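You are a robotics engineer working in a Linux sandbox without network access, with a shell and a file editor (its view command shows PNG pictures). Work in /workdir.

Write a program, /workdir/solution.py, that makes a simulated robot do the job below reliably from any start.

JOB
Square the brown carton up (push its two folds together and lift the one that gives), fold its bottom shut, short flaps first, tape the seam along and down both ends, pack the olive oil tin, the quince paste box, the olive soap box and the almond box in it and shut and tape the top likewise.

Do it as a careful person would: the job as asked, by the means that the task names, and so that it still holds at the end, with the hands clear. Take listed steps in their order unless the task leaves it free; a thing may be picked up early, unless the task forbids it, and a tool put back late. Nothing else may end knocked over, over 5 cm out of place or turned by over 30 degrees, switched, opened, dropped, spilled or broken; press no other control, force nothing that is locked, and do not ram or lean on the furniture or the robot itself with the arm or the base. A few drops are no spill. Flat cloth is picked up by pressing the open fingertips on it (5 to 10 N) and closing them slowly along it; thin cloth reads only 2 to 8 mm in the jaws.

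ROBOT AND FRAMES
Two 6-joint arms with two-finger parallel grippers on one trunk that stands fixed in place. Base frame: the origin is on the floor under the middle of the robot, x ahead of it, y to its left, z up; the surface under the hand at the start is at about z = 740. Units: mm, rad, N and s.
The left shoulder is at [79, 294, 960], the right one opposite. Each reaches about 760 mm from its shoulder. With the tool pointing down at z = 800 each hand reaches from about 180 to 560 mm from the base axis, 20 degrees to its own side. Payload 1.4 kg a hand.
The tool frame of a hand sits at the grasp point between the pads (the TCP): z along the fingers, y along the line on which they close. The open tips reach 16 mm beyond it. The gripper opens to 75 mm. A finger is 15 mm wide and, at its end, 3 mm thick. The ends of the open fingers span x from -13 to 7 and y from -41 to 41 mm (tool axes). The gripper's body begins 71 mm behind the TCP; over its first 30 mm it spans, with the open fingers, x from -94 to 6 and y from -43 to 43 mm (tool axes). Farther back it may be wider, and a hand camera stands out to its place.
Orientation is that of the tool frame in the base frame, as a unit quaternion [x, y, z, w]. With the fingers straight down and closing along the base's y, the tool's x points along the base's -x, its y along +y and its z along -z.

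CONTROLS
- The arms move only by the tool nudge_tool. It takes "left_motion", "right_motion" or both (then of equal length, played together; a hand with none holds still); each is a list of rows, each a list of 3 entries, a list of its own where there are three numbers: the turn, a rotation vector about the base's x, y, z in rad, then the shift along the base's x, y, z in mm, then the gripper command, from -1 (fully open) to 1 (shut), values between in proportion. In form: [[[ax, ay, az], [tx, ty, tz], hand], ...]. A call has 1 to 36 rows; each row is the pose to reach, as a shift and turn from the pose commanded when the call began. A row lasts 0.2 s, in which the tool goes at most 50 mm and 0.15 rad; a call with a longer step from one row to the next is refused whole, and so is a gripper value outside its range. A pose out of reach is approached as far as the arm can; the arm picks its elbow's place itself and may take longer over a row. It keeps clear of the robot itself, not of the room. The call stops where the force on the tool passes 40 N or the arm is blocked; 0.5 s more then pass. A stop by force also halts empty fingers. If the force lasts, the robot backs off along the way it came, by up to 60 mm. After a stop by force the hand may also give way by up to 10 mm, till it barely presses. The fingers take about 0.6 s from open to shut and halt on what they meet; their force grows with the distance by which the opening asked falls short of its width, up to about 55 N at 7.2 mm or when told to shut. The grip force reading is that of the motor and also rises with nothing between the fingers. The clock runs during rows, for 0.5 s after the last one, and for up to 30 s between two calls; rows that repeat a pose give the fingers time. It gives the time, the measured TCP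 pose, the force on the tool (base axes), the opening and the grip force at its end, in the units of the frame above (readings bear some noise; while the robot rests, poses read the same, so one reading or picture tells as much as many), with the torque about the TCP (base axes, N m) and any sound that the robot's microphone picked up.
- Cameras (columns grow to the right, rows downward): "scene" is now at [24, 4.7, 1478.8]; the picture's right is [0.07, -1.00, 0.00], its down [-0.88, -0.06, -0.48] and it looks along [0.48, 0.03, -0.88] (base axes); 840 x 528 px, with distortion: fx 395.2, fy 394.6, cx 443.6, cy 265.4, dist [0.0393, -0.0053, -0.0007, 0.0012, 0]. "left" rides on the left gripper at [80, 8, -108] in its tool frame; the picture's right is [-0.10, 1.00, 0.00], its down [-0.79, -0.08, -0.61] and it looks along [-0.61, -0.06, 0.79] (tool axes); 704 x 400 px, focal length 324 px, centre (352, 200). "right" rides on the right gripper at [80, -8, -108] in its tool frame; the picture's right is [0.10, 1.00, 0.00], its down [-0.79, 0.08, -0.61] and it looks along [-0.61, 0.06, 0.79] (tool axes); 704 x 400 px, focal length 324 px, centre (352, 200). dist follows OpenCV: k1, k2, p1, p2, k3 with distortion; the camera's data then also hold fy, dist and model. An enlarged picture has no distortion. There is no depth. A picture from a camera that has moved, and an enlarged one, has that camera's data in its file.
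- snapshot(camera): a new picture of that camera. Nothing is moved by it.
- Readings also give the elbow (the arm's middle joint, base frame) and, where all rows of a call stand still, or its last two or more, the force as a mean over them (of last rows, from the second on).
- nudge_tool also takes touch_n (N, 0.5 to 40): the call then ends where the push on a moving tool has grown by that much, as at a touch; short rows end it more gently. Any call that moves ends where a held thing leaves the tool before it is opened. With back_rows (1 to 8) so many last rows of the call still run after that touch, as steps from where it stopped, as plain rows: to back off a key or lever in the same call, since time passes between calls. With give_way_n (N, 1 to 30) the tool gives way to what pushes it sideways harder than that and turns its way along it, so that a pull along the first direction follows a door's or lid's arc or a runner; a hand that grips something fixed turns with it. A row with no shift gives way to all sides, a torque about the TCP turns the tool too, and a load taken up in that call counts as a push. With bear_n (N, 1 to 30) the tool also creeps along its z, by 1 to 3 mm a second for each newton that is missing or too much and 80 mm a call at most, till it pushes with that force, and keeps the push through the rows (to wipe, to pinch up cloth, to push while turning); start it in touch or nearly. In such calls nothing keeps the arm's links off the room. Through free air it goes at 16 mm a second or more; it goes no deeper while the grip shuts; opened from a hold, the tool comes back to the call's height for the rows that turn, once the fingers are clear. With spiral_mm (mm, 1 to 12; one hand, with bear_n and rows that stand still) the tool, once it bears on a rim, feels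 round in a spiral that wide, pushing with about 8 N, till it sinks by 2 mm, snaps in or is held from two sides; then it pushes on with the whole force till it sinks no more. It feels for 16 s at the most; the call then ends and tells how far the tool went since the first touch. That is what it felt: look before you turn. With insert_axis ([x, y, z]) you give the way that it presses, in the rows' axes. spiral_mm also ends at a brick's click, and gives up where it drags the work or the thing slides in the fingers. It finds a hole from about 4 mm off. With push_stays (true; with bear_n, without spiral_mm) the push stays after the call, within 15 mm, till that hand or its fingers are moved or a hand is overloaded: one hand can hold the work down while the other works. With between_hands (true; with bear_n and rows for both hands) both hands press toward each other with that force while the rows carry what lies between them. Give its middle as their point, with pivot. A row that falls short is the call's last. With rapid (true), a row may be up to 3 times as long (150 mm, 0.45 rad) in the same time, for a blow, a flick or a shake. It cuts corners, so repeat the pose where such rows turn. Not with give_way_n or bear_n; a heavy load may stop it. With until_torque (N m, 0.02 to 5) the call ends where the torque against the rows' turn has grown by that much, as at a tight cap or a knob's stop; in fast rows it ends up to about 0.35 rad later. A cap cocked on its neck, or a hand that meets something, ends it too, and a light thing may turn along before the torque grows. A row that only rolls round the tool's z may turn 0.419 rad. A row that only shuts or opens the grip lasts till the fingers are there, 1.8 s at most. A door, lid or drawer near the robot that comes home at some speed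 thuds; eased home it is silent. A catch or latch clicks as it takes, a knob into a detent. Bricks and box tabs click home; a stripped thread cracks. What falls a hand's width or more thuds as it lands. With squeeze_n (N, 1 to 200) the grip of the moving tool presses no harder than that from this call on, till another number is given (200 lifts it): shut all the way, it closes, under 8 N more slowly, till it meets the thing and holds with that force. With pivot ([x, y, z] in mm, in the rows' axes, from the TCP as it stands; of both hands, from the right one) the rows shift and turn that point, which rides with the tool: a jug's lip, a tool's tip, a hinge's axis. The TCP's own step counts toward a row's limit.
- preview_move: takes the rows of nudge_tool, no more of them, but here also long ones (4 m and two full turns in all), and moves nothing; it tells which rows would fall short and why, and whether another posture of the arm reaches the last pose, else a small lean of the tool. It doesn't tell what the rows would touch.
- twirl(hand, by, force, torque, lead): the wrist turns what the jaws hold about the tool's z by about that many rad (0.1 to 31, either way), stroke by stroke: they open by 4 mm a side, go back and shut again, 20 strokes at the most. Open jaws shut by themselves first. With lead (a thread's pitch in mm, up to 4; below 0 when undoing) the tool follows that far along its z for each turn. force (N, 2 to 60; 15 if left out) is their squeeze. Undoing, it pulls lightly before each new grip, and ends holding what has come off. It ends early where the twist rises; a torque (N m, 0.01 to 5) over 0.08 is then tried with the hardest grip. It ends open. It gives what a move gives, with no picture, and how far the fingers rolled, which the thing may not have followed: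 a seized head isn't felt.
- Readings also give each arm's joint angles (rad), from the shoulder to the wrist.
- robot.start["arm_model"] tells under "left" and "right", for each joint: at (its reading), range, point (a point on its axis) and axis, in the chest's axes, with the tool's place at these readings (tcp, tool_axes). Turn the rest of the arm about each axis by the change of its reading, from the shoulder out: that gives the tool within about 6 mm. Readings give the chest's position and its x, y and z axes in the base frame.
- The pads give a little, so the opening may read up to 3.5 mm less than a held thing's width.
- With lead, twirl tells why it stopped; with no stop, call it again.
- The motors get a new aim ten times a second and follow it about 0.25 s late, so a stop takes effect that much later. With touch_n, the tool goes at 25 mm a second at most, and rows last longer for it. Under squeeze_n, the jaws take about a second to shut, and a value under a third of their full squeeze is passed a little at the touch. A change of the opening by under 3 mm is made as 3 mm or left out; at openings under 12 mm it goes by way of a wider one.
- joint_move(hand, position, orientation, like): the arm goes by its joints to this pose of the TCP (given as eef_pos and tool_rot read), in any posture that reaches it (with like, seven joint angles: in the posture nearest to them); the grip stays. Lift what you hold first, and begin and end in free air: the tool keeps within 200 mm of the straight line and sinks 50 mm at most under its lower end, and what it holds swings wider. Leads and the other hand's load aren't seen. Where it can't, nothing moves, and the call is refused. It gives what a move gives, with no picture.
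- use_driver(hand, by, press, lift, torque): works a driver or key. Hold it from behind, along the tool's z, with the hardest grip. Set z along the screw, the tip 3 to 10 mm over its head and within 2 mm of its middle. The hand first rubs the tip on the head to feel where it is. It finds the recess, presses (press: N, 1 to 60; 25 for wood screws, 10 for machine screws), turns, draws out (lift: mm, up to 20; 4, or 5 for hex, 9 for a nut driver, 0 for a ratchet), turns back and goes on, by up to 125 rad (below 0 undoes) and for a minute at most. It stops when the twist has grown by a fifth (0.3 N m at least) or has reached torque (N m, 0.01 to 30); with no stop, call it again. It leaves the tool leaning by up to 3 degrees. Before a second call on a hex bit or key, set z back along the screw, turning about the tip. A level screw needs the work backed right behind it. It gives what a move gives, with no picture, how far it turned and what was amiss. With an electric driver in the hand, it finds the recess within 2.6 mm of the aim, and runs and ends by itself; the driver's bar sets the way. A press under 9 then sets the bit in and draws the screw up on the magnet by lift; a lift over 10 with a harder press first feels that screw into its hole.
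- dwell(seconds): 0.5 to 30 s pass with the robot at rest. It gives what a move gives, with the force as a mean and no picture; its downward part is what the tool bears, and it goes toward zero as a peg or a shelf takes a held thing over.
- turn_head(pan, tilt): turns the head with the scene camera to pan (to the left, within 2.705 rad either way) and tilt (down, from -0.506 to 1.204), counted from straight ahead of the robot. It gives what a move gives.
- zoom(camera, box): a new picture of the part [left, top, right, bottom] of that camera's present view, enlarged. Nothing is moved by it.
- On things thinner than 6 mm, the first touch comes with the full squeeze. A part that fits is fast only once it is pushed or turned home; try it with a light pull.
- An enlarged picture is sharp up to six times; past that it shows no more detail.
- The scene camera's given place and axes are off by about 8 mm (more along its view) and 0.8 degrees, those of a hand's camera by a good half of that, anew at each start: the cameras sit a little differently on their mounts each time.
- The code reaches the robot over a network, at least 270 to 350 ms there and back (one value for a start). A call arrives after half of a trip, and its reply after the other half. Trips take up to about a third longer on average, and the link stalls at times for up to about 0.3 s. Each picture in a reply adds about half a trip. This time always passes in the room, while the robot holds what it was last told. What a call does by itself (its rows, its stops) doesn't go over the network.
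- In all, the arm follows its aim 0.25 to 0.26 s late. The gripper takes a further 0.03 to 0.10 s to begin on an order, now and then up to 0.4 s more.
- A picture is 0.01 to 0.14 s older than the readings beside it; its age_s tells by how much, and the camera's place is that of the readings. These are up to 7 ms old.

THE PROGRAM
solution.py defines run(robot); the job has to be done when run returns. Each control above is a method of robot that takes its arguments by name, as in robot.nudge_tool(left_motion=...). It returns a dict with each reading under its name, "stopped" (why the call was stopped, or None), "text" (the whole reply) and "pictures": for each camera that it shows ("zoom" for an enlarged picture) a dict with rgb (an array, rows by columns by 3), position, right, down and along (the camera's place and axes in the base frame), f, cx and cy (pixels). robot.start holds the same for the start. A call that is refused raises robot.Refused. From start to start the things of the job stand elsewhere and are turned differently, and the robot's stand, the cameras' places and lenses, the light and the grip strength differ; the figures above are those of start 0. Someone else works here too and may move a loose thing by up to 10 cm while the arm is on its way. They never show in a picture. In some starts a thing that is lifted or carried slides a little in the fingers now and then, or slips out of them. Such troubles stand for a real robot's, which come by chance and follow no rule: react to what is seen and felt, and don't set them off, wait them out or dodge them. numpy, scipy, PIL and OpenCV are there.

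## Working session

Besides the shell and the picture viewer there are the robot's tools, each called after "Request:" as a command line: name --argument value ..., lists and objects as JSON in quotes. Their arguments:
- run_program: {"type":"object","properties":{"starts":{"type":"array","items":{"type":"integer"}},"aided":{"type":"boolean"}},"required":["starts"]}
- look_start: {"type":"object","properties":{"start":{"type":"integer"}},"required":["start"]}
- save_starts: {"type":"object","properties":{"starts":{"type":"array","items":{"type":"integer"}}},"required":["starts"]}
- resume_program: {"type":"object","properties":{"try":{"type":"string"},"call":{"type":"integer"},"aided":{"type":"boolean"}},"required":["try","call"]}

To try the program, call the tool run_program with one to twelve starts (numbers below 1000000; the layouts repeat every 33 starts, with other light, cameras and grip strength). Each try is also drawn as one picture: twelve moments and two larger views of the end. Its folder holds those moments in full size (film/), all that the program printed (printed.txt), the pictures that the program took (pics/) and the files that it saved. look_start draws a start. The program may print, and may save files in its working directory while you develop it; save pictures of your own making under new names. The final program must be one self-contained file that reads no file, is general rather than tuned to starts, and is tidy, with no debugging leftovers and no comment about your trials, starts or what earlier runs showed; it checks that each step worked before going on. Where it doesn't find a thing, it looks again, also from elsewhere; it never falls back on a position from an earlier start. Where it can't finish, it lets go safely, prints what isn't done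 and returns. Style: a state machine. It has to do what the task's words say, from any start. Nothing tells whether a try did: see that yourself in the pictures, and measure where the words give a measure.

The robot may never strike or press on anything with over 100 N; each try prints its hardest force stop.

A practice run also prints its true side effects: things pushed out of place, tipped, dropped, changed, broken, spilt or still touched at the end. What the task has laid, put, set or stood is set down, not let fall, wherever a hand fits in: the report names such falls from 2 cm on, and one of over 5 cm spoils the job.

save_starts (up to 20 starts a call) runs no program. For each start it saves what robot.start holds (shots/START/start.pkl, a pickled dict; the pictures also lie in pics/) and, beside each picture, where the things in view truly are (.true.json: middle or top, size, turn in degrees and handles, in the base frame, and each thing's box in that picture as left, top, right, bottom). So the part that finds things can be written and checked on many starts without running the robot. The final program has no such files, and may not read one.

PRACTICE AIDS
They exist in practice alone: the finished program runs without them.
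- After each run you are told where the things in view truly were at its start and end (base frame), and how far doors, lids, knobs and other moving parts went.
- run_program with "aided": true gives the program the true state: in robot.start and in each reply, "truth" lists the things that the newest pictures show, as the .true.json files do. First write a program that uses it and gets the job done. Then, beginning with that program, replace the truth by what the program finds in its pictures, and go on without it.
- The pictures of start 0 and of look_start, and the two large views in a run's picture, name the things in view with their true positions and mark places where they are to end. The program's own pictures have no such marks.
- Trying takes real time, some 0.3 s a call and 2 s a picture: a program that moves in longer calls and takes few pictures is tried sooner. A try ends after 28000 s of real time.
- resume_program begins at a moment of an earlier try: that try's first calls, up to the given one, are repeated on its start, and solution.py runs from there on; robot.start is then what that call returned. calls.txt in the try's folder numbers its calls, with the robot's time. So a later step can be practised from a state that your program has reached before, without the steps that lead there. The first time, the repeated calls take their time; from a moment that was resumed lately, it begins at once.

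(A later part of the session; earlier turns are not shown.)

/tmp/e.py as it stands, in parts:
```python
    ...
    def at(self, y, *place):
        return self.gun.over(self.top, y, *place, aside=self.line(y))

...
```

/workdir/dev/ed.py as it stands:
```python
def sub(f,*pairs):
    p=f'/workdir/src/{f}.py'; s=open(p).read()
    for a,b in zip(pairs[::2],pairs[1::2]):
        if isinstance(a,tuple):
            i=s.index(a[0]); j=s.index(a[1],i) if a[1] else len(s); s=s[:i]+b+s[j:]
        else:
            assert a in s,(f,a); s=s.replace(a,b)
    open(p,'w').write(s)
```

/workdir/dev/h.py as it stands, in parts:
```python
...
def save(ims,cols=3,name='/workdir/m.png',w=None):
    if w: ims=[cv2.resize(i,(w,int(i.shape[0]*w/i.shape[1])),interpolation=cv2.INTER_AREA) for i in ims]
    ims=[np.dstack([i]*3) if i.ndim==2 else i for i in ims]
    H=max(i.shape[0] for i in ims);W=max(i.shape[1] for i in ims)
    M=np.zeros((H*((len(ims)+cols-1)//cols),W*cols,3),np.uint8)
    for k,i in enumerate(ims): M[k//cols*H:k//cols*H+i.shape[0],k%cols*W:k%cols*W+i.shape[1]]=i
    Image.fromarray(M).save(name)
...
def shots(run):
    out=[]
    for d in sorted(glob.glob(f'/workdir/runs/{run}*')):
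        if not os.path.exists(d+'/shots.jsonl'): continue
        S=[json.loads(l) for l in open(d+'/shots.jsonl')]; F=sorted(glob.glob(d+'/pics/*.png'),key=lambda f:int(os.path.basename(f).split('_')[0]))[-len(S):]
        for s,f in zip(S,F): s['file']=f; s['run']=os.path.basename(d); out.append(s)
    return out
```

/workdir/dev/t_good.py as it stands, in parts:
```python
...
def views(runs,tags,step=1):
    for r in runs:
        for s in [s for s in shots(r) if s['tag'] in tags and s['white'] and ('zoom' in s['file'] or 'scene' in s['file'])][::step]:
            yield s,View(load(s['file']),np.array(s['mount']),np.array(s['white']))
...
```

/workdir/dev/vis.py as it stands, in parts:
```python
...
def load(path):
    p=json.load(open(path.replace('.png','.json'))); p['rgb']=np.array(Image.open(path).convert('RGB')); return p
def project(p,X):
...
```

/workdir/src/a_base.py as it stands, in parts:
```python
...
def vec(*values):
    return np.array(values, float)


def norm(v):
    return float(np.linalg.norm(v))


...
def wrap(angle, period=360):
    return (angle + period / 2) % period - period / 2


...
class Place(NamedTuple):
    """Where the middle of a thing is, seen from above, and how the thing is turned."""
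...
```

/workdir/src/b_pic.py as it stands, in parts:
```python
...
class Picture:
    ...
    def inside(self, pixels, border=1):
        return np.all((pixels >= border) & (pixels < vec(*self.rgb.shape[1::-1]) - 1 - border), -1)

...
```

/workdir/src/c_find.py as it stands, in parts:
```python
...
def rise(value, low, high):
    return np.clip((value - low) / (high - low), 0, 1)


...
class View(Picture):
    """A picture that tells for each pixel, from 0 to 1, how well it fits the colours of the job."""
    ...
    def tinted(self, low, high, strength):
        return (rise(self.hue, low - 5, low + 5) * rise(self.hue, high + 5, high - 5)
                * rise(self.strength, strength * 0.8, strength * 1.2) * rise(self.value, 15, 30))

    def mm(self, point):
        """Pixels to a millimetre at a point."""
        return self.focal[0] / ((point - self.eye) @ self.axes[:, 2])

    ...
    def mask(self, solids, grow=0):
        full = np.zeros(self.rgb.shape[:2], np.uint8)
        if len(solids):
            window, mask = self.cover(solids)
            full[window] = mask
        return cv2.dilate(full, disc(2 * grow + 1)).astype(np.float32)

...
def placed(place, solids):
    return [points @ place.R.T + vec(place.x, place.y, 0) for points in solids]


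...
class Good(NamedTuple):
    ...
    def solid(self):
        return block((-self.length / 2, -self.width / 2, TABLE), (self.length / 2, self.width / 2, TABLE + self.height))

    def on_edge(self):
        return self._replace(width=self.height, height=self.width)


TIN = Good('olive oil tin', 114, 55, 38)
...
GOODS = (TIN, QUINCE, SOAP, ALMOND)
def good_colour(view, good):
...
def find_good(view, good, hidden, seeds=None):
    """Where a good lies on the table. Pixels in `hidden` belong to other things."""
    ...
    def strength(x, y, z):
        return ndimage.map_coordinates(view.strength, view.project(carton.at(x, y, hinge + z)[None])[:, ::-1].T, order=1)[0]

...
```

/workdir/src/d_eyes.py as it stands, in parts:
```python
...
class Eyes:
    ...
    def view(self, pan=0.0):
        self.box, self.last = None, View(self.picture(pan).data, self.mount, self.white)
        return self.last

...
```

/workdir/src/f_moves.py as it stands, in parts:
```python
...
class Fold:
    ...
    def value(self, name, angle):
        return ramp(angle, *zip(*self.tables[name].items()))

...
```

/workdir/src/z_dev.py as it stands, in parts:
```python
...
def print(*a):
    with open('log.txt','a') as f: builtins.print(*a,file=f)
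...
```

```bash
cd /workdir/dev; cat > t_tin.py <<'EOF'
from t_good import *
ims=[]
for r,ns in (('165_start86',(265,266)),('165_start93',(294,295))):
    for s in shots(r):
        if s['n'] in ns:
            v=View(load(s['file']),np.array(s['mount']),np.array(s['white'])); t=s['truth'][TIN.name]; p=Place(*t['centre'][:2],t['yaw'])
            c=v.project(placed(p,[TIN.solid()])[0]); lo=np.maximum(c.min(0)-0.5*np.ptp(c,axis=0).max(),0).astype(int); hi=(c.max(0)+0.5*np.ptp(c,axis=0).max()).astype(int); w=np.s_[lo[1]:hi[1],lo[0]:hi[0]]
            m=v.mask([np.array([p.at(x,y,778) for x in(-45,45) for y in (-20,20)])])>0
            tb=v.table>0.5
            print(r,s['n'],vec(*p),'top hue',np.quantile(v.hue[m],[.1,.5,.9]).round(),'str',np.quantile(v.strength[m],[.1,.5,.9])*100,'val',np.median(v.value[m]),'table hue',np.quantile(v.hue[tb],[.02,.5,.98]).round(),'str',np.quantile(v.strength[tb],[.02,.5,.98])*100)
            rgb=v.rgb.copy(); cv2.polylines(rgb,[cv2.convexHull(c.astype(np.int32))],True,(255,0,0),1)
            for im in (rgb,(good_colour(v,TIN)*255).astype(np.uint8),(v.table*255).astype(np.uint8),(v.pale*255).astype(np.uint8)): ims.append(cv2.resize(im[w],(300,260)))
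save(ims,4)
EOF
python3 t_tin.py
```

```text
165_start86 265 [436. 326.  39.] top hue [242. 246. 248.] str [ 43.8  72.1 103.7] val 130.0 table hue [176. 193. 213.] str [ 9.6 27.5 36.7]
165_start86 266 [436. 326.  39.] top hue [238. 244. 246.] str [ 21.4  99.9 117.6] val 123.0 table hue [184. 195. 213.] str [21.8 28.  33. ]
165_start93 294 [453. 338.  86.] top hue [244. 247. 251.] str [ 42.3  75.  108.7] val 113.0 table hue [180. 191. 212.] str [ 9.5 28.3 35.3]
165_start93 295 [453. 338.  86.] top hue [240. 245. 250.] str [ 19.8 101.7 123.5] val 99.0 table hue [182. 199. 213.] str [20.3 28.2 34.6]
```

View /workdir/m.png

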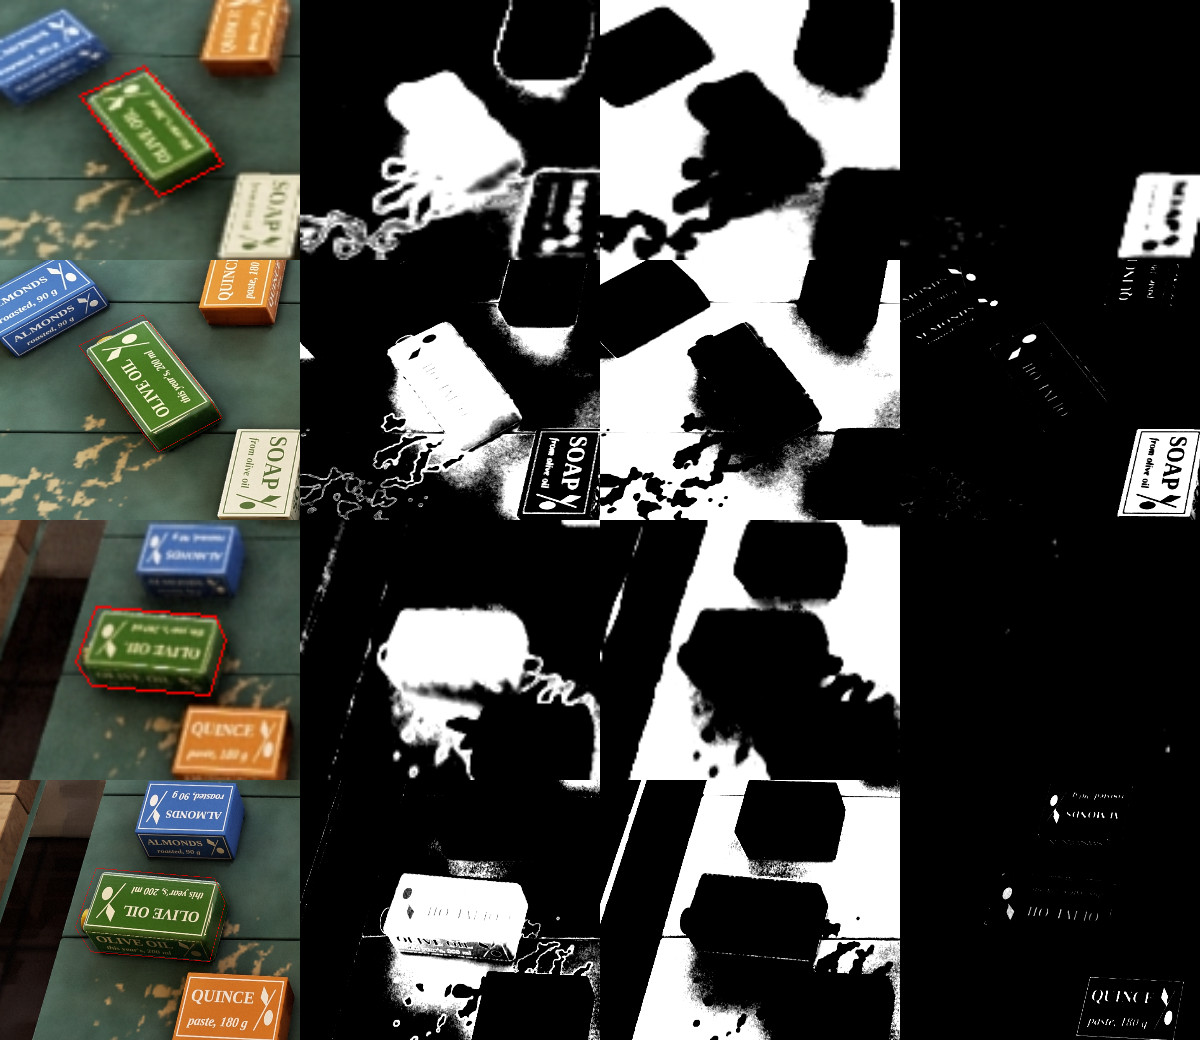

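```bash
cd /workdir/dev; cat > t_tin2.py <<'EOF'
from t_good import *
import t_good, pickle
D=[]
for s,v in views(['162','165'],('survey','clear','pack'),1):
    T={g:Place(*t['centre'][:2],t['yaw']) for g in GOODS if (t:=s['truth'].get(g.name)) and t['centre'][2]<760.5}
    if s['poses']['left'][0][1]<480 or TIN not in T: continue
    p=T[TIN]
    if not v.inside(v.project(placed(p,[TIN.solid()])[0]),5).all() or (s['tag']=='pack' and norm(p.xy-(425,15))<130): continue
    m=v.mask([np.array([p.at(x,y,778) for x in(-45,45) for y in (-20,20)])])>0
    D.append((s['run'],s['n'],'zoom' in s['file'],np.quantile(v.strength[m],[.3,.5,.8]),np.median(v.hue[m]),np.median(v.value[m]),p))
print(len(D))
seen={}
for d in D: seen.setdefault((d[0],d[2],round(d[6].x/60),round(d[6].y/60)),d)
for d in sorted(seen.values(),key=lambda d:d[3][1])[:28]: print(d[0],d[1],d[2],(d[3]*100).round(),round(d[4]),d[5],vec(*d[6]).round())
EOF
time python3 t_tin2.py
```

```text
296
162_start83 11 False [18. 20. 23.] 217 192.0 [617. 110. 156.]
162_start81 28 False [19. 22. 24.] 214 199.0 [545. 323. -47.]
165_start92 28 False [20. 22. 26.] 221 177.0 [547. 432.  91.]
165_start88 28 False [20. 24. 29.] 218 188.0 [ 544.  415. -180.]
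162_start83 16 True [21. 25. 26.] 214 185.0 [617. 110. 156.]
165_start88 264 True [26. 28. 33.] 212 179.0 [ 544.  415. -180.]
165_start92 236 True [25. 29. 31.] 215 164.0 [547. 432.  91.]
165_start92 11 False [25. 29. 41.] 226 164.0 [529. 148.  23.]
165_start92 16 True [28. 31. 52.] 224 156.0 [529. 148.  23.]
165_start91 55 False [23. 32. 55.] 238 207.5 [524. 155.  24.]
165_start91 56 True [24. 33. 76.] 235 195.0 [524. 155.  24.]
162_start74 38 False [31. 37. 63.] 235 156.0 [509. 287. 179.]
162_start74 243 True [31. 39. 78.] 229 146.0 [509. 287. 179.]
162_start81 11 False [41. 49. 68.] 237 171.0 [ 472.   95. -105.]
165_start81 11 False [41. 50. 69.] 237 170.0 [ 472.   95. -105.]
165_start89 11 False [49. 61. 81.] 242 153.0 [471.  26. 180.]
162_start81 16 True [48. 63. 91.] 235 153.0 [ 472.   95. -105.]
162_start77 62 False [52. 66. 88.] 245 148.0 [443. 436.  90.]
165_start84 11 False [51. 66. 84.] 243 171.5 [395. 156. -20.]
162_start84 11 False [53. 66. 84.] 243 169.0 [395. 156. -20.]
162_start77 11 False [55. 67. 86.] 244 145.0 [465. 112.  16.]
165_start84 48 False [55. 67. 87.] 244 174.0 [366. 244. -94.]
162_start84 28 False [55. 68. 88.] 244 174.0 [354. 263. -93.]
165_start85 28 False [57. 69. 97.] 244 154.5 [352. 255.  91.]
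165_start89 41 False [59. 70. 89.] 244 149.0 [434. 304. -89.]
165_start87 11 False [56. 70. 89.] 243 167.0 [ 393.   -3. -172.]
162_start85 11 False [56. 70. 90.] 243 151.0 [370.  86. 179.]
165_start91 11 False [56. 71. 90.] 244 172.0 [456. -47.  11.]
real	1m8.772s
user	0m46.073s
sys	0m1.970s
```

```bash
cd /workdir/dev; cat > t_tin3.py <<'EOF'
from t_good import *
import t_good
G=t_good.__dict__; old=good_colour
def mk(f): return lambda v,g: f(v) if g.name==TIN.name else old(v,g)
V={'old':old,
 'a':mk(lambda v: np.maximum(v.tinted(214,270,0.5),v.tinted(206,270,0.11)*rise(v.value,130,155))),
 'b':mk(lambda v: np.maximum(v.tinted(214,270,0.17)*rise(v.strength+v.value/400,0.55,0.7),v.tinted(206,270,0.11)*rise(v.value,150,170))),
}
R={k:[] for k in V}; seen=set(); N=[]
for s,v in views(['162','165'],('survey','clear','pack'),1):
    T={g:Place(*t['centre'][:2],t['yaw']) for g in GOODS if (t:=s['truth'].get(g.name)) and t['centre'][2]<760.5}
    if s['poses']['left'][0][1]<480 or TIN not in T: continue
    p=T[TIN]; key=(s['run'],'zoom' in s['file'],round(p.x/30),round(p.y/30))
    if key in seen or not v.inside(v.project(placed(p,[TIN.solid()])[0]),5).all() or (s['tag']=='pack' and norm(p.xy-(425,15))<130): continue
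    seen.add(key)
    hid=v.mask([placed(q,[h.solid()])[0] for h,q in T.items() if h is not TIN],3*v.mm(p.at(0,0,740)))
    N.append((s['run'],s['n'],key[1]))
    for k,f in V.items():
        G['good_colour']=f
        gr,q=find_good(v,TIN,hid,[p.xy+(6,-6)]); g2,q2=find_good(v,TIN.on_edge(),hid,[p.xy+(6,-6)]); R[k].append((gr,norm(q.xy-p.xy),abs(wrap(q.yaw-p.yaw,180)),g2,norm(q2.xy-p.xy)))
np.set_printoptions(precision=2)
for k,a in R.items():
    a=np.array(a); print(k,len(a),'grade',np.quantile(a[:,0],[0,.05,.5]),'err',np.quantile(a[:,1],[.5,.95,1]),'yaw',np.quantile(a[:,2],[.5,.95,1]),'edge wins',np.sum(a[:,3]>a[:,0]),'edge err',np.quantile(a[:,4],[.5,.95,1]))
    for n,r in zip(N,a):
        if r[0]<0.62 or r[1]>8 or r[2]>5: print('   ',n,r)
EOF
time python3 t_tin3.py
```

```text
old 92 grade [0.48 0.62 0.79] err [ 4.24 10.15 20.32] yaw [ 0.75  3.73 37.  ] edge wins 29 edge err [ 7.6  17.67 25.84]
    ('162_start74', 243, True) [ 0.59 16.87  2.    0.68 18.15]
    ('162_start77', 258, True) [ 0.8   8.28  0.    0.77 17.28]
    ('162_start78', 290, True) [ 0.51  6.88  0.5   0.55 11.36]
    ('162_start81', 28, False) [ 0.78 10.36  0.25  0.81 16.75]
    ('162_start84', 28, False) [0.71 9.15 3.   0.54 9.74]
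    ('165_start81', 290, True) [ 0.84 10.2   1.    0.71 18.57]
    ('165_start84', 251, True) [0.62 8.72 1.   0.64 7.63]
    ('165_start86', 11, False) [ 0.64 10.12 13.5   0.58 18.44]
    ('165_start86', 266, True) [ 0.56 20.32 15.    0.55 22.86]
    ('165_start92', 28, False) [ 0.79  8.05  0.5   0.75 14.3 ]
    ('165_start93', 295, True) [ 0.48 16.38 37.    0.46 25.84]
a 92 grade [0.58 0.72 0.82] err [4.12 6.84 9.12] yaw [0.75 2.   2.25] edge wins 49 edge err [ 6.65 14.51 19.31]
    ('162_start74', 243, True) [0.58 3.18 1.   0.64 5.58]
    ('162_start77', 258, True) [ 0.79  8.28  0.    0.8  17.22]
    ('162_start81', 28, False) [ 0.71  9.12  0.25  0.73 13.68]
    ('165_start81', 290, True) [ 0.79  8.45  0.25  0.83 13.97]
b 92 grade [0.61 0.75 0.87] err [4.13 7.21 9.12] yaw [0.5  2.   2.25] edge wins 46 edge err [ 6.61 14.43 19.31]
    ('162_start74', 243, True) [0.61 3.18 1.   0.67 6.88]
    ('162_start77', 258, True) [ 0.82  8.28  0.    0.84 16.66]
    ('162_start81', 28, False) [ 0.75  9.12  0.25  0.77 13.83]
    ('165_start81', 290, True) [ 0.8   8.45  0.25  0.84 13.97]
    ('165_start92', 236, True) [ 0.62  5.83  1.75  0.6  15.5 ]
real	1m3.710s
user	1m1.282s
sys	0m1.241s
```

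```bash
cd /workdir; ./lg 165_start90 60 | cut -c1-220 | head -60
```

```text
== 165_start90
[0] survey | flat [475 -248 -1] g0.89
[14] clear | shift quince paste box carry [454 250 -12] [544 414 0]
[26] clear | shift olive soap box drag [578 67 79] [375 313 105]
[37] clear | shift olive oil tin carry [430 93 125] [420 423 0]
[50] clear | shift almond box drag [581 228 15] [555 294 22]
[61] clear
[63] fetch | flat [475 -248 -1] g0.97
[73] fetch | flat [508 -149 -1] g0.96
[75] square | >> 86 stopped in row 5 (right hand): the force on the tool passed its limit at 40 N  |!! square: stopped in row 5 (right hand): the force on the tool
[91] square | moved! 93
[93] fetch | low grade flat carton -0.17 [527.5 -117.2 57.8] | low grade flat carton -0.04 [529.5 -114.8 59 ] | low grade flat carton 0.01 [531.6 -101.6 64 ] | low grade flat carton -0.03 [522 -124 52] |!! fetch: the fla
[103] fetch | low grade flat carton -0.17 [527.5 -116.1 57.6] | low grade flat carton -0.02 [528 -112.5 58 ] | low grade flat carton 0.02 [532 -101.2 64 ] | low grade flat carton -0.06 [530.6 -124 57.5] |!! fetch: the fl
[114] fetch | low grade flat carton -0.17 [526 -116.1 58 ] | low grade flat carton -0.02 [528 -111.8 58 ] | low grade flat carton 0.02 [532 -101.6 64 ] | low grade flat carton -0.05 [528 -124 56] |!! fetch: the flat cart
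[125] fetch | low grade flat carton -0.18 [529 -117.2 58 ] | low grade flat carton -0.03 [529.5 -114.8 59.1] | low grade flat carton 0.01 [531.6 -102 64 ] | low grade flat carton -0.05 [528.8 -124 56.2] |!! fetch: the fl
[136] fetch | low grade flat carton -0.2 [532 -117.6 59 ] | low grade flat carton -0.03 [524.5 -113.5 58 ] | low grade flat carton 0.01 [532 -102 64] | low grade flat carton -0.04 [526.5 -124 54.5] |!! fetch: the flat ca
[147] fetch | low grade flat carton -0.17 [526 -116.5 58 ] | low grade flat carton -0.03 [527.5 -115 58 ] | low grade flat carton -0.02 [533.5 -107.2 63 ] | low grade flat carton -0.06 [531.4 -125.5 57 ] |!! fetch: the f
[158] fetch |<run_path>.Halt: loop
```

```bash
cd /workdir; cd dev; python3 - <<'EOF'
from ed import sub
sub('c_find',"""        return np.maximum(view.tinted(214, 270, 0.17), view.tinted(206, 270, 0.11) * rise(view.value, 150, 170))
""","""        vivid = view.tinted(214, 270, 0.17) * rise(view.strength + view.value / 400, 0.55, 0.7)
        return np.maximum(vivid, view.tinted(206, 270, 0.11) * rise(view.value, 150, 170))
""")
EOF
cd ..; ./lg 165_start87 80 | cut -c1-260 | head -60; cat src/e_plan.py
```

```text
== 165_start87
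[0] survey | flat [470.8 -302 -7 ] no truth
[14] clear | shift quince paste box carry [423 150 138] [336 216 0]
[26] clear | shift almond box drag [621 24 87] [551 308 114]
[36] clear | shift olive soap box drag [528 -22 94] [431 308 130]
[48] clear | shift quince paste box carry [348 225 2] [325 241 0]
[61] clear | shift almond box carry [567 291 112] [558 303 45]
[74] clear | almond box [564 313 48] err [1.7 -1 -10.5] g0.00 tilt90 BAD | shift olive oil tin carry [394 -2 8] [314 332 0]
[91] clear | almond box [564 313 48] err [1.7 2.8 -9 ] g0.00 tilt90 BAD
[93] fetch | flat [471 -302 -8] g0.96
[103] fetch | flat [512 -158 -1] g0.96
[113] fetch | flat [510 -139 -2] g0.95
[115] square
[129] stand | [506 -43 4] g0.97 [82.5] t0 rbf=-0
[141] start_short | [482 -78 5] g0.95 rbf=-0 
[148] fold_short | [482 -58 4] g0.89 
[164] fold_long | [483 -53 3] g0.92  | F 186 [467 -53 0] [68 83 36] 29.6 bbf=42 btf=0 fbf=51 ftf=2 lbf=97 ltf=0 rtf=0  | F 188 [393 -6 1] [145 98 28] 29.2 bbf=42 btf=0 fbf=51 ftf=2 lbf=97 ltf=0 rtf=0  | F 191 [463 -5 -2] [72 100 38] 42.5 bbf=39 btf=-2 fbf=51 f
[194] take_gun | [467 18 2] g0.90 lbf=95 ltf=-0 
[206] take_gun | [425 -67 51] g0.89 
[215] take_gun
[215] tape | roller off [-7.7 -1.7 7.7] slope 87 tilt 87 | [425 -67 51] g0.90 [51.6] bbf=40 fbf=51 lbf=95 rbf=92 rtf=0  | >> 253 heard: snap
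[256] check_tape | [419 -63 52] g0.94 [98] bbf=90 fbf=90 lbf=95 rbf=92 
[258] lay_gun
[266] turn_over | not side [422 -64 52] g0.94 [372.0, -123.0, 866.0] [419 -63 52]
[278] turn_over | not side [464 -33 9] g0.94 [388.0, -44.0, 866.0] [464 -32 9]
[287] turn_over | side [432 -38 8] g0.96 [434.0, -38.0, 895.0] [434 -38 8]
[289] turn_upright | side [432 -38 8] g0.96 [434.0, -38.0, 895.0] [434 -38 8]
[297] turn_upright | not side [448 -11 1] g0.93 [525.0, -6.0, 792.0] [448 -6 0]
[299] pack | [448 -6 0] g0.93 ltf=-0
[309] pack | [425 16 2] g0.93 ltf=-0  | almond box [564 313 48] err [1.7 0.3 -9 ] g0.00 tilt90 BAD
[319] stow | >> 323 the left forearm leant on something, up to 6 N | >> 324 the left forearm leant on something, up to 6 N | >> 325 the left forearm leant on something, up to 15 N stopped in row 2 (left hand): the arm was blocked; the commanded pose is now the
[331] look_for_good | [427 17 1] g0.94 ltf=-0 
[335] pack | [427 17 1] g0.94 ltf=-0  | almond box [564 313 48] err [1.7 0.9 -9 ] g0.00 tilt90 BAD
[346] stow
[357] pack | [436 46 14] g0.92 ltf=-1 
[369] pack | [426 23 3] g0.93 ltf=-1  | almond box [564 313 48] err [11.7 5.9 -9 ] g0.00 tilt90 BAD
[379] stow
[390] pack | [426 23 3] g0.93 ltf=-1  | almond box [564 313 48] err [11.7 5.9 -9 ] g0.00 tilt90 BAD | shift almond box drag [576 319 39] [551 291 36] | almond box [564 313 48] err [8.5 5.3 -11.2] g0.67 tilt90 BAD
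[402] pack | [426 23 3] g0.93 ltf=-1  | almond box [548 291 46] err [9.7 5.4 -10 ] g0.00 tilt90 BAD | almond box [548 291 46] err [6.5 4.2 -10.8] g0.69 tilt90 BAD
[412] stow
[420] pack | [432 21 5] g0.82 ltf=-1 
[422] fold_short | [432 21 5] g0.82 ltf=-1 
[431] fold_short | [475 -64 7] g0.79 rtf=0 |!! fold_short: the fingertip slid off a flap
[450] fold_short | [479 -77 7] g0.69 
[468] fold_long | [479 -77 7] g0.87  | >> 476 stopped in row 17 (left hand): the force on the tool passed its limit at 42 N  |!! fold_long: stopped in row 17 (left hand): the force on the t
[481] fold_long | [479 -85 14] g0.85  | >> 488 stopped in row 18 (left hand): the force on the tool passed its limit at 43 N  |!! fold_long: stopped in row 18 (left hand): the force on the t
[493] fold_long | [474 -89 16] g0.85  | >> 500 stopped in row 20 (left hand): the force on the tool passed its limit at 40 N  |!! fold_long: stopped in row 20 (left hand): the force on the t
[505] fold_long | [470 -95 16] g0.85  | >> 512 stopped in row 18 (left hand): the force on the tool passed its limit at 40 N  |!! fold_long: stopped in row 18 (left hand): the force on the t
[517] fold_long | [468 -100 17] g0.86  | >> 546 stopped in row 3 (right hand): the force on the tool passed its limit at 40 N  |!! fold_long: stopped in row 3 (right hand): the force on the t
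[551] fold_long | [499 -100 25] g0.64  |!! fold_long: the fingers missed a flap |Stopped in the state "fold_long" Not done: taping the top.


# ---------------------------------------------------------------------------------------------- making room

PACKING = Place(420, 12, 0)


class Patch(NamedTuple):
    """A rectangle on the table, or an array of them."""
    x: np.ndarray
    y: np.ndarray
    yaw: np.ndarray
    half_x: np.ndarray
    half_y: np.ndarray

    def extent(self, heading):
        return self.half_x * abs(cos(heading - self.yaw)) + self.half_y * abs(sin(heading - self.yaw))

    def gap(self, other):
        headings = (self.yaw, self.yaw + 90, other.yaw, other.yaw + 90)
        return np.max(np.broadcast_arrays(*(abs((other.x - self.x) * cos(h) + (other.y - self.y) * sin(h))
                                            - self.extent(h) - other.extent(h) for h in headings)), 0)

    def clear_of(self, others, room):
        return np.all([self.gap(other) > room for other in others], 0)


def good_patch(good, place):
    return Patch(*place, good.length / 2 + 2, good.width / 2)


def flat_patch(place):
    return Patch(*place, 126, 187)


def next_good(goods):
    """The first of them in the order of packing."""
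    return min(goods, key=GOODS.index)


def left_reach(place):
    return np.hypot(place.x - SHOULDER['left'][0], place.y - SHOULDER['left'][1])


class Shift(NamedTuple):
    """One good is to be carried or, where the fingers can't take it, dragged to a place."""
    good: Good
    goal: Place
    carried: bool


class Parking:
    """Plans how the goods get out of the way of the work, to where the left hand can take them for packing.

    Its tests take a place or an array of places, and some millimetres to spare.
    """

    def __init__(self, corner, work, carton, tall):
        self.corner, self.carton, self.tall = corner, carton, tall
        self.work_area = [Patch(500, -320, 0, 500, 500), Patch(work.x - 5, work.y, 0, 105, 295)] if work else []
        self.rng = np.random.default_rng(0)
        self.shifts, self.expected = [], {}

    def parked(self, good, place, spare=0):
        return good_patch(good, place).clear_of(self.work_area, spare)

    def graspable(self, good, place, others, spare=0):
        reach = left_reach(place)
        return ((reach > 230 + spare) & (reach < 510 - spare) & Patch(*place, 36, 48).clear_of(others, spare)
                & Patch(*place, 105, 70).clear_of(self.tall, spare))

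    def packable(self, good, place, others, spare=0):
        carton = Patch(*PACKING, HALF_WIDE, HALF_LONG + 5)
        return self.graspable(good, place, others, spare) & Patch(*place, 105, 70).clear_of([carton], spare)

    def rim(self, good, place):
        """How far the middle half of a good is from the table's edges."""
        patch = good_patch(good, place)
        return np.minimum(place.x - self.corner[0] - patch.extent(0) / 2, self.corner[1] - place.y - patch.extent(90) / 2)

    def draggable(self, good, start, goal, others):
        way = np.degrees(np.arctan2(goal.y - start.y, goal.x - start.x))
        patch = good_patch(good, start)
        distance = np.hypot(goal.x - start.x, goal.y - start.y)
        length = distance + patch.extent(way)
        lane = Patch(start.x + cos(way) * length / 2, start.y + sin(way) * length / 2, way, length / 2,
                     np.maximum(patch.extent(way + 90), good_patch(good, goal).extent(way + 90)))
        return lane.clear_of(others + [self.carton], 2) & (distance > 35) & (abs(left_reach(goal) - 470) < 210)

    @staticmethod
    def others(good, places):
        return [good_patch(other, place) for other, place in places.items() if other != good]

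    def some_shift(self, good, places, count=400):
        """A shift of a good to a place that is picked by chance among the useful ones."""
        start, others = places[good], self.others(good, places)
        carried = bool(self.graspable(good, start, others)) and self.rng.random() < 0.85
        x, y = self.rng.uniform(self.corner[0], 700, count), self.rng.uniform(-50, self.corner[1], count)
        swing = np.degrees(np.arctan2(y - SHOULDER['left'][1], x - SHOULDER['left'][0])) - outward('left', start.xy)
        goals = Place(x, y, self.rng.choice([90, 90, 90, 0, 45, 135], count) if carried else start.yaw + swing)
        spare = 6 if carried else 14
        graspable = self.graspable(good, goals, others, spare)
        rim = self.rim(good, goals)
        possible = ((rim > 18) & good_patch(good, goals).clear_of(others + [self.carton], 6 + spare)
                    & (graspable if carried else self.draggable(good, start, goals, others)))
        worth = (2 * self.parked(good, goals, spare) + 0.8 * graspable + 0.4 * self.packable(good, goals, others, spare)
                 + self.rng.uniform(0, 0.5) * rise(rim, 20, 70) + self.rng.normal(0, 0.002, 2) @ np.array(goals[:2]))
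        if not possible.any():
            return None
        best = np.argmax(np.where(possible, worth, -np.inf))
        return Shift(good, Place(*(float(values[best]) for values in goals)), carried)

    def unready(self, places, spare):
        """The goods that are in the way, or the next one to be packed if it can't be taken."""
        first = next_good(places)
        return ([good for good, place in places.items() if not self.parked(good, place, spare)]
                or [first][:not self.packable(first, places[first], self.others(first, places), spare)])

    def later_shifts(self, places):
        places, count = dict(places), 0
        for good in [good for good in GOODS if good in places]:
            count += not self.packable(good, places[good], self.others(good, places), 3)
            del places[good]
        return count

    def plan(self, places, tries=150):
        """The shortest series of shifts that was found."""
        best, lowest = None, np.inf
        for attempt in range(8 * tries):
            now, shifts, cost = dict(places), [], 0.0
            while (unready := self.unready(now, 5)) and cost + len(unready) < min(lowest, 14):
                choice = unready if self.rng.random() < 0.85 else list(now)
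                shift = self.some_shift(choice[self.rng.integers(len(choice))], now)
                if shift:
                    cost += ((1 if shift.carried else 1.2) + norm(shift.goal.xy - now[shift.good].xy) / 2000
                             + 0.5 * rise(self.rim(shift.good, shift.goal), 60, 20))
                    now[shift.good] = shift.goal
                    shifts.append(shift)
                elif self.rng.random() < 0.2:
                    break
            if not unready and (cost := cost + 1.2 * self.later_shifts(now)) < lowest:
                best, lowest = shifts, cost
            if best is not None and attempt >= tries:
                return best
        raise Trouble('there is no room to put the goods aside')

    def next_shift(self, places):
        """What to do next, or None if all is ready. A plan is kept as long as the goods lie as it expects."""
        if not self.unready(places, -3):
            return None
        if not (self.shifts and all(place.near(self.expected[good], 10, 12) for good, place in places.items())):
            self.shifts, self.expected = self.plan(places), dict(places)
        shift = self.shifts.pop(0)
        self.expected[shift.good] = shift.goal
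        return shift


def flat_route(start, goal, far, right):
    """Places that lead the flat carton toward a goal, with its edges kept short of `far` and left of `right`."""
    goal = goal._replace(yaw=start.yaw + np.clip(goal.yaw - start.yaw, -48, 48))
    route = [start.toward(goal, share) for share in np.linspace(0.15, 1, 7)]
    return [Place(min(place.x, far - flat_patch(place).extent(0)), max(place.y, right + flat_patch(place).extent(90)),
                  place.yaw) for place in route]
```

```bash
cd /workdir; ./lg 165_start66 80 | cut -c1-260 | tail -14; ls runs/165_start66 runs/165_start66/pics | tail -40; cat sh
```

```text
[137] take_gun | [422 -73 58] g0.90 
[148] take_gun
[148] tape | roller off [2.8 -10.4 -1.9] slope 84 tilt 92 | [422 -73 58] g0.91 [51.6] bbf=49 fbf=50 ftf=1 lbf=92 rbf=94 rtf=0 | >> 191 heard: snap
[194] check_tape | [418 -72 60] g0.95 [83.6] bbf=90 fbf=90 lbf=92 rbf=94 rtf=0 
[196] lay_gun
[206] turn_over | not side [420 -73 60] g0.94 [380.0, -138.0, 866.0] [418 -72 60]
[220] turn_over | not side [453 -40 10] g0.94 [378.0, -53.0, 866.0] [453 -37 12]
[229] turn_over | side [420 -45 14] g0.93 [422.0, -45.0, 895.0] [422 -45 14]
[231] turn_upright | side [419 -45 14] g0.93 [422.0, -45.0, 895.0] [422 -45 14]
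[239] turn_upright | side [446 -7 0] g0.95 [448.0, -6.0, 895.0] [448 -6 0]
[248] turn_upright | side [454 -7 2] g0.95 [456.0, -6.0, 895.0] [456 -6 2]
[257] turn_upright | side [456 -7 2] g0.95 [458.0, -6.0, 895.0] [458 -6 2]
[266] turn_upright | side [444 -4 5] g0.95 [446.0, -3.0, 895.0] [446 -3 5]
[275] turn_upright | side [456 -6 3] g0.95 [458.0, -5.0, 895.0] [458 -5 3] |Stopped in the state "turn_upright" Not done: taping the top, packing the olive oil tin, packing the quince paste box, packing the olive soap box, pac
241_scene.json
241_scene.png
242_zoom.json
242_zoom.png
244_scene.json
244_scene.png
245_zoom.json
245_zoom.png
247_zoom.json
247_zoom.png
259_zoom.json
259_zoom.png
261_zoom.json
261_zoom.png
269_zoom.json
269_zoom.png
270_zoom.json
270_zoom.png
272_zoom.json
272_zoom.png
279_zoom.json
279_zoom.png
282_zoom.json
282_zoom.png
289_zoom.json
289_zoom.png
291_zoom.json
291_zoom.png
299_zoom.json
299_zoom.png
301_zoom.json
301_zoom.png
309_zoom.json
309_zoom.png
311_zoom.json
311_zoom.png
318_zoom.json
318_zoom.png
320_zoom.json
320_zoom.png
#!/usr/bin/env python3
# sh run cols width call...   montage of the pictures of these calls (fN: film frame; run:call switches the run)
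import sys,glob; sys.path.insert(0,'/workdir/dev')
from h import *
r=sys.argv[1]; ims=[]
for c in sys.argv[4:]:
    if ':' in c: r,c=c.split(':')
    if c[0]=='f': fs=[(sorted(glob.glob(f'/workdir/runs/{r}*/film/*'))[int(c[1:])],c)]
    else:
        a,_,b=c.partition('-'); fs=[(s['file'],f"{s['run'][9:]} {s['n']} {s['tag']}") for s in shots(r) if int(a)<=s['n']<=int(b or a)]
    for f,t in fs:
        im=np.array(Image.open(f).convert('RGB')); w=int(sys.argv[3]); ims.append(label(cv2.resize(im,(w,im.shape[0]*w//im.shape[1]),interpolation=cv2.INTER_AREA),t))
save(ims,int(sys.argv[2]))
```

```bash
cd /workdir; ls runs/165_start66/film; ./sh 165_start66 4 400 f8 f9 f10 f11 165_start87:59-76; grep -n -A12 "^23[2-8]\b\|^24[2-6]\b" runs/165_start66/calls.txt | cut -c1-200 | head -30
```

```text
00_0s.png
01_15s.png
02_44s.png
03_77s.png
04_115s.png
05_171s.png
06_282s.png
07_361s.png
08_437s.png
09_481s.png
10_607s.png
11_698s.png
232:232 541.3 s zoom
233:233 547.6 s nudge_tool
234:234 547.9 s zoom
235:235 550.2 s nudge_tool
236:236 552.6 s nudge_tool
237:237 556.2 s nudge_tool
238:238 558.5 s nudge_tool
239-239 561.4 s nudge_tool
240-240 567.3 s nudge_tool
241-241 567.6 s zoom
242:242 574.0 s nudge_tool
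243:243 574.3 s zoom
244:244 576.6 s nudge_tool
245:245 578.9 s nudge_tool
246:246 581.7 s nudge_tool
247-247 583.9 s nudge_tool
248-248 586.8 s nudge_tool
249-249 592.7 s nudge_tool
250-250 593.0 s zoom
251-251 599.4 s nudge_tool
252-252 599.7 s zoom
253-253 601.9 s nudge_tool
254-254 604.0 s nudge_tool
255-255 606.8 s nudge_tool
256-256 609.1 s nudge_tool
257-257 611.9 s nudge_tool
258-258 617.9 s nudge_tool
```

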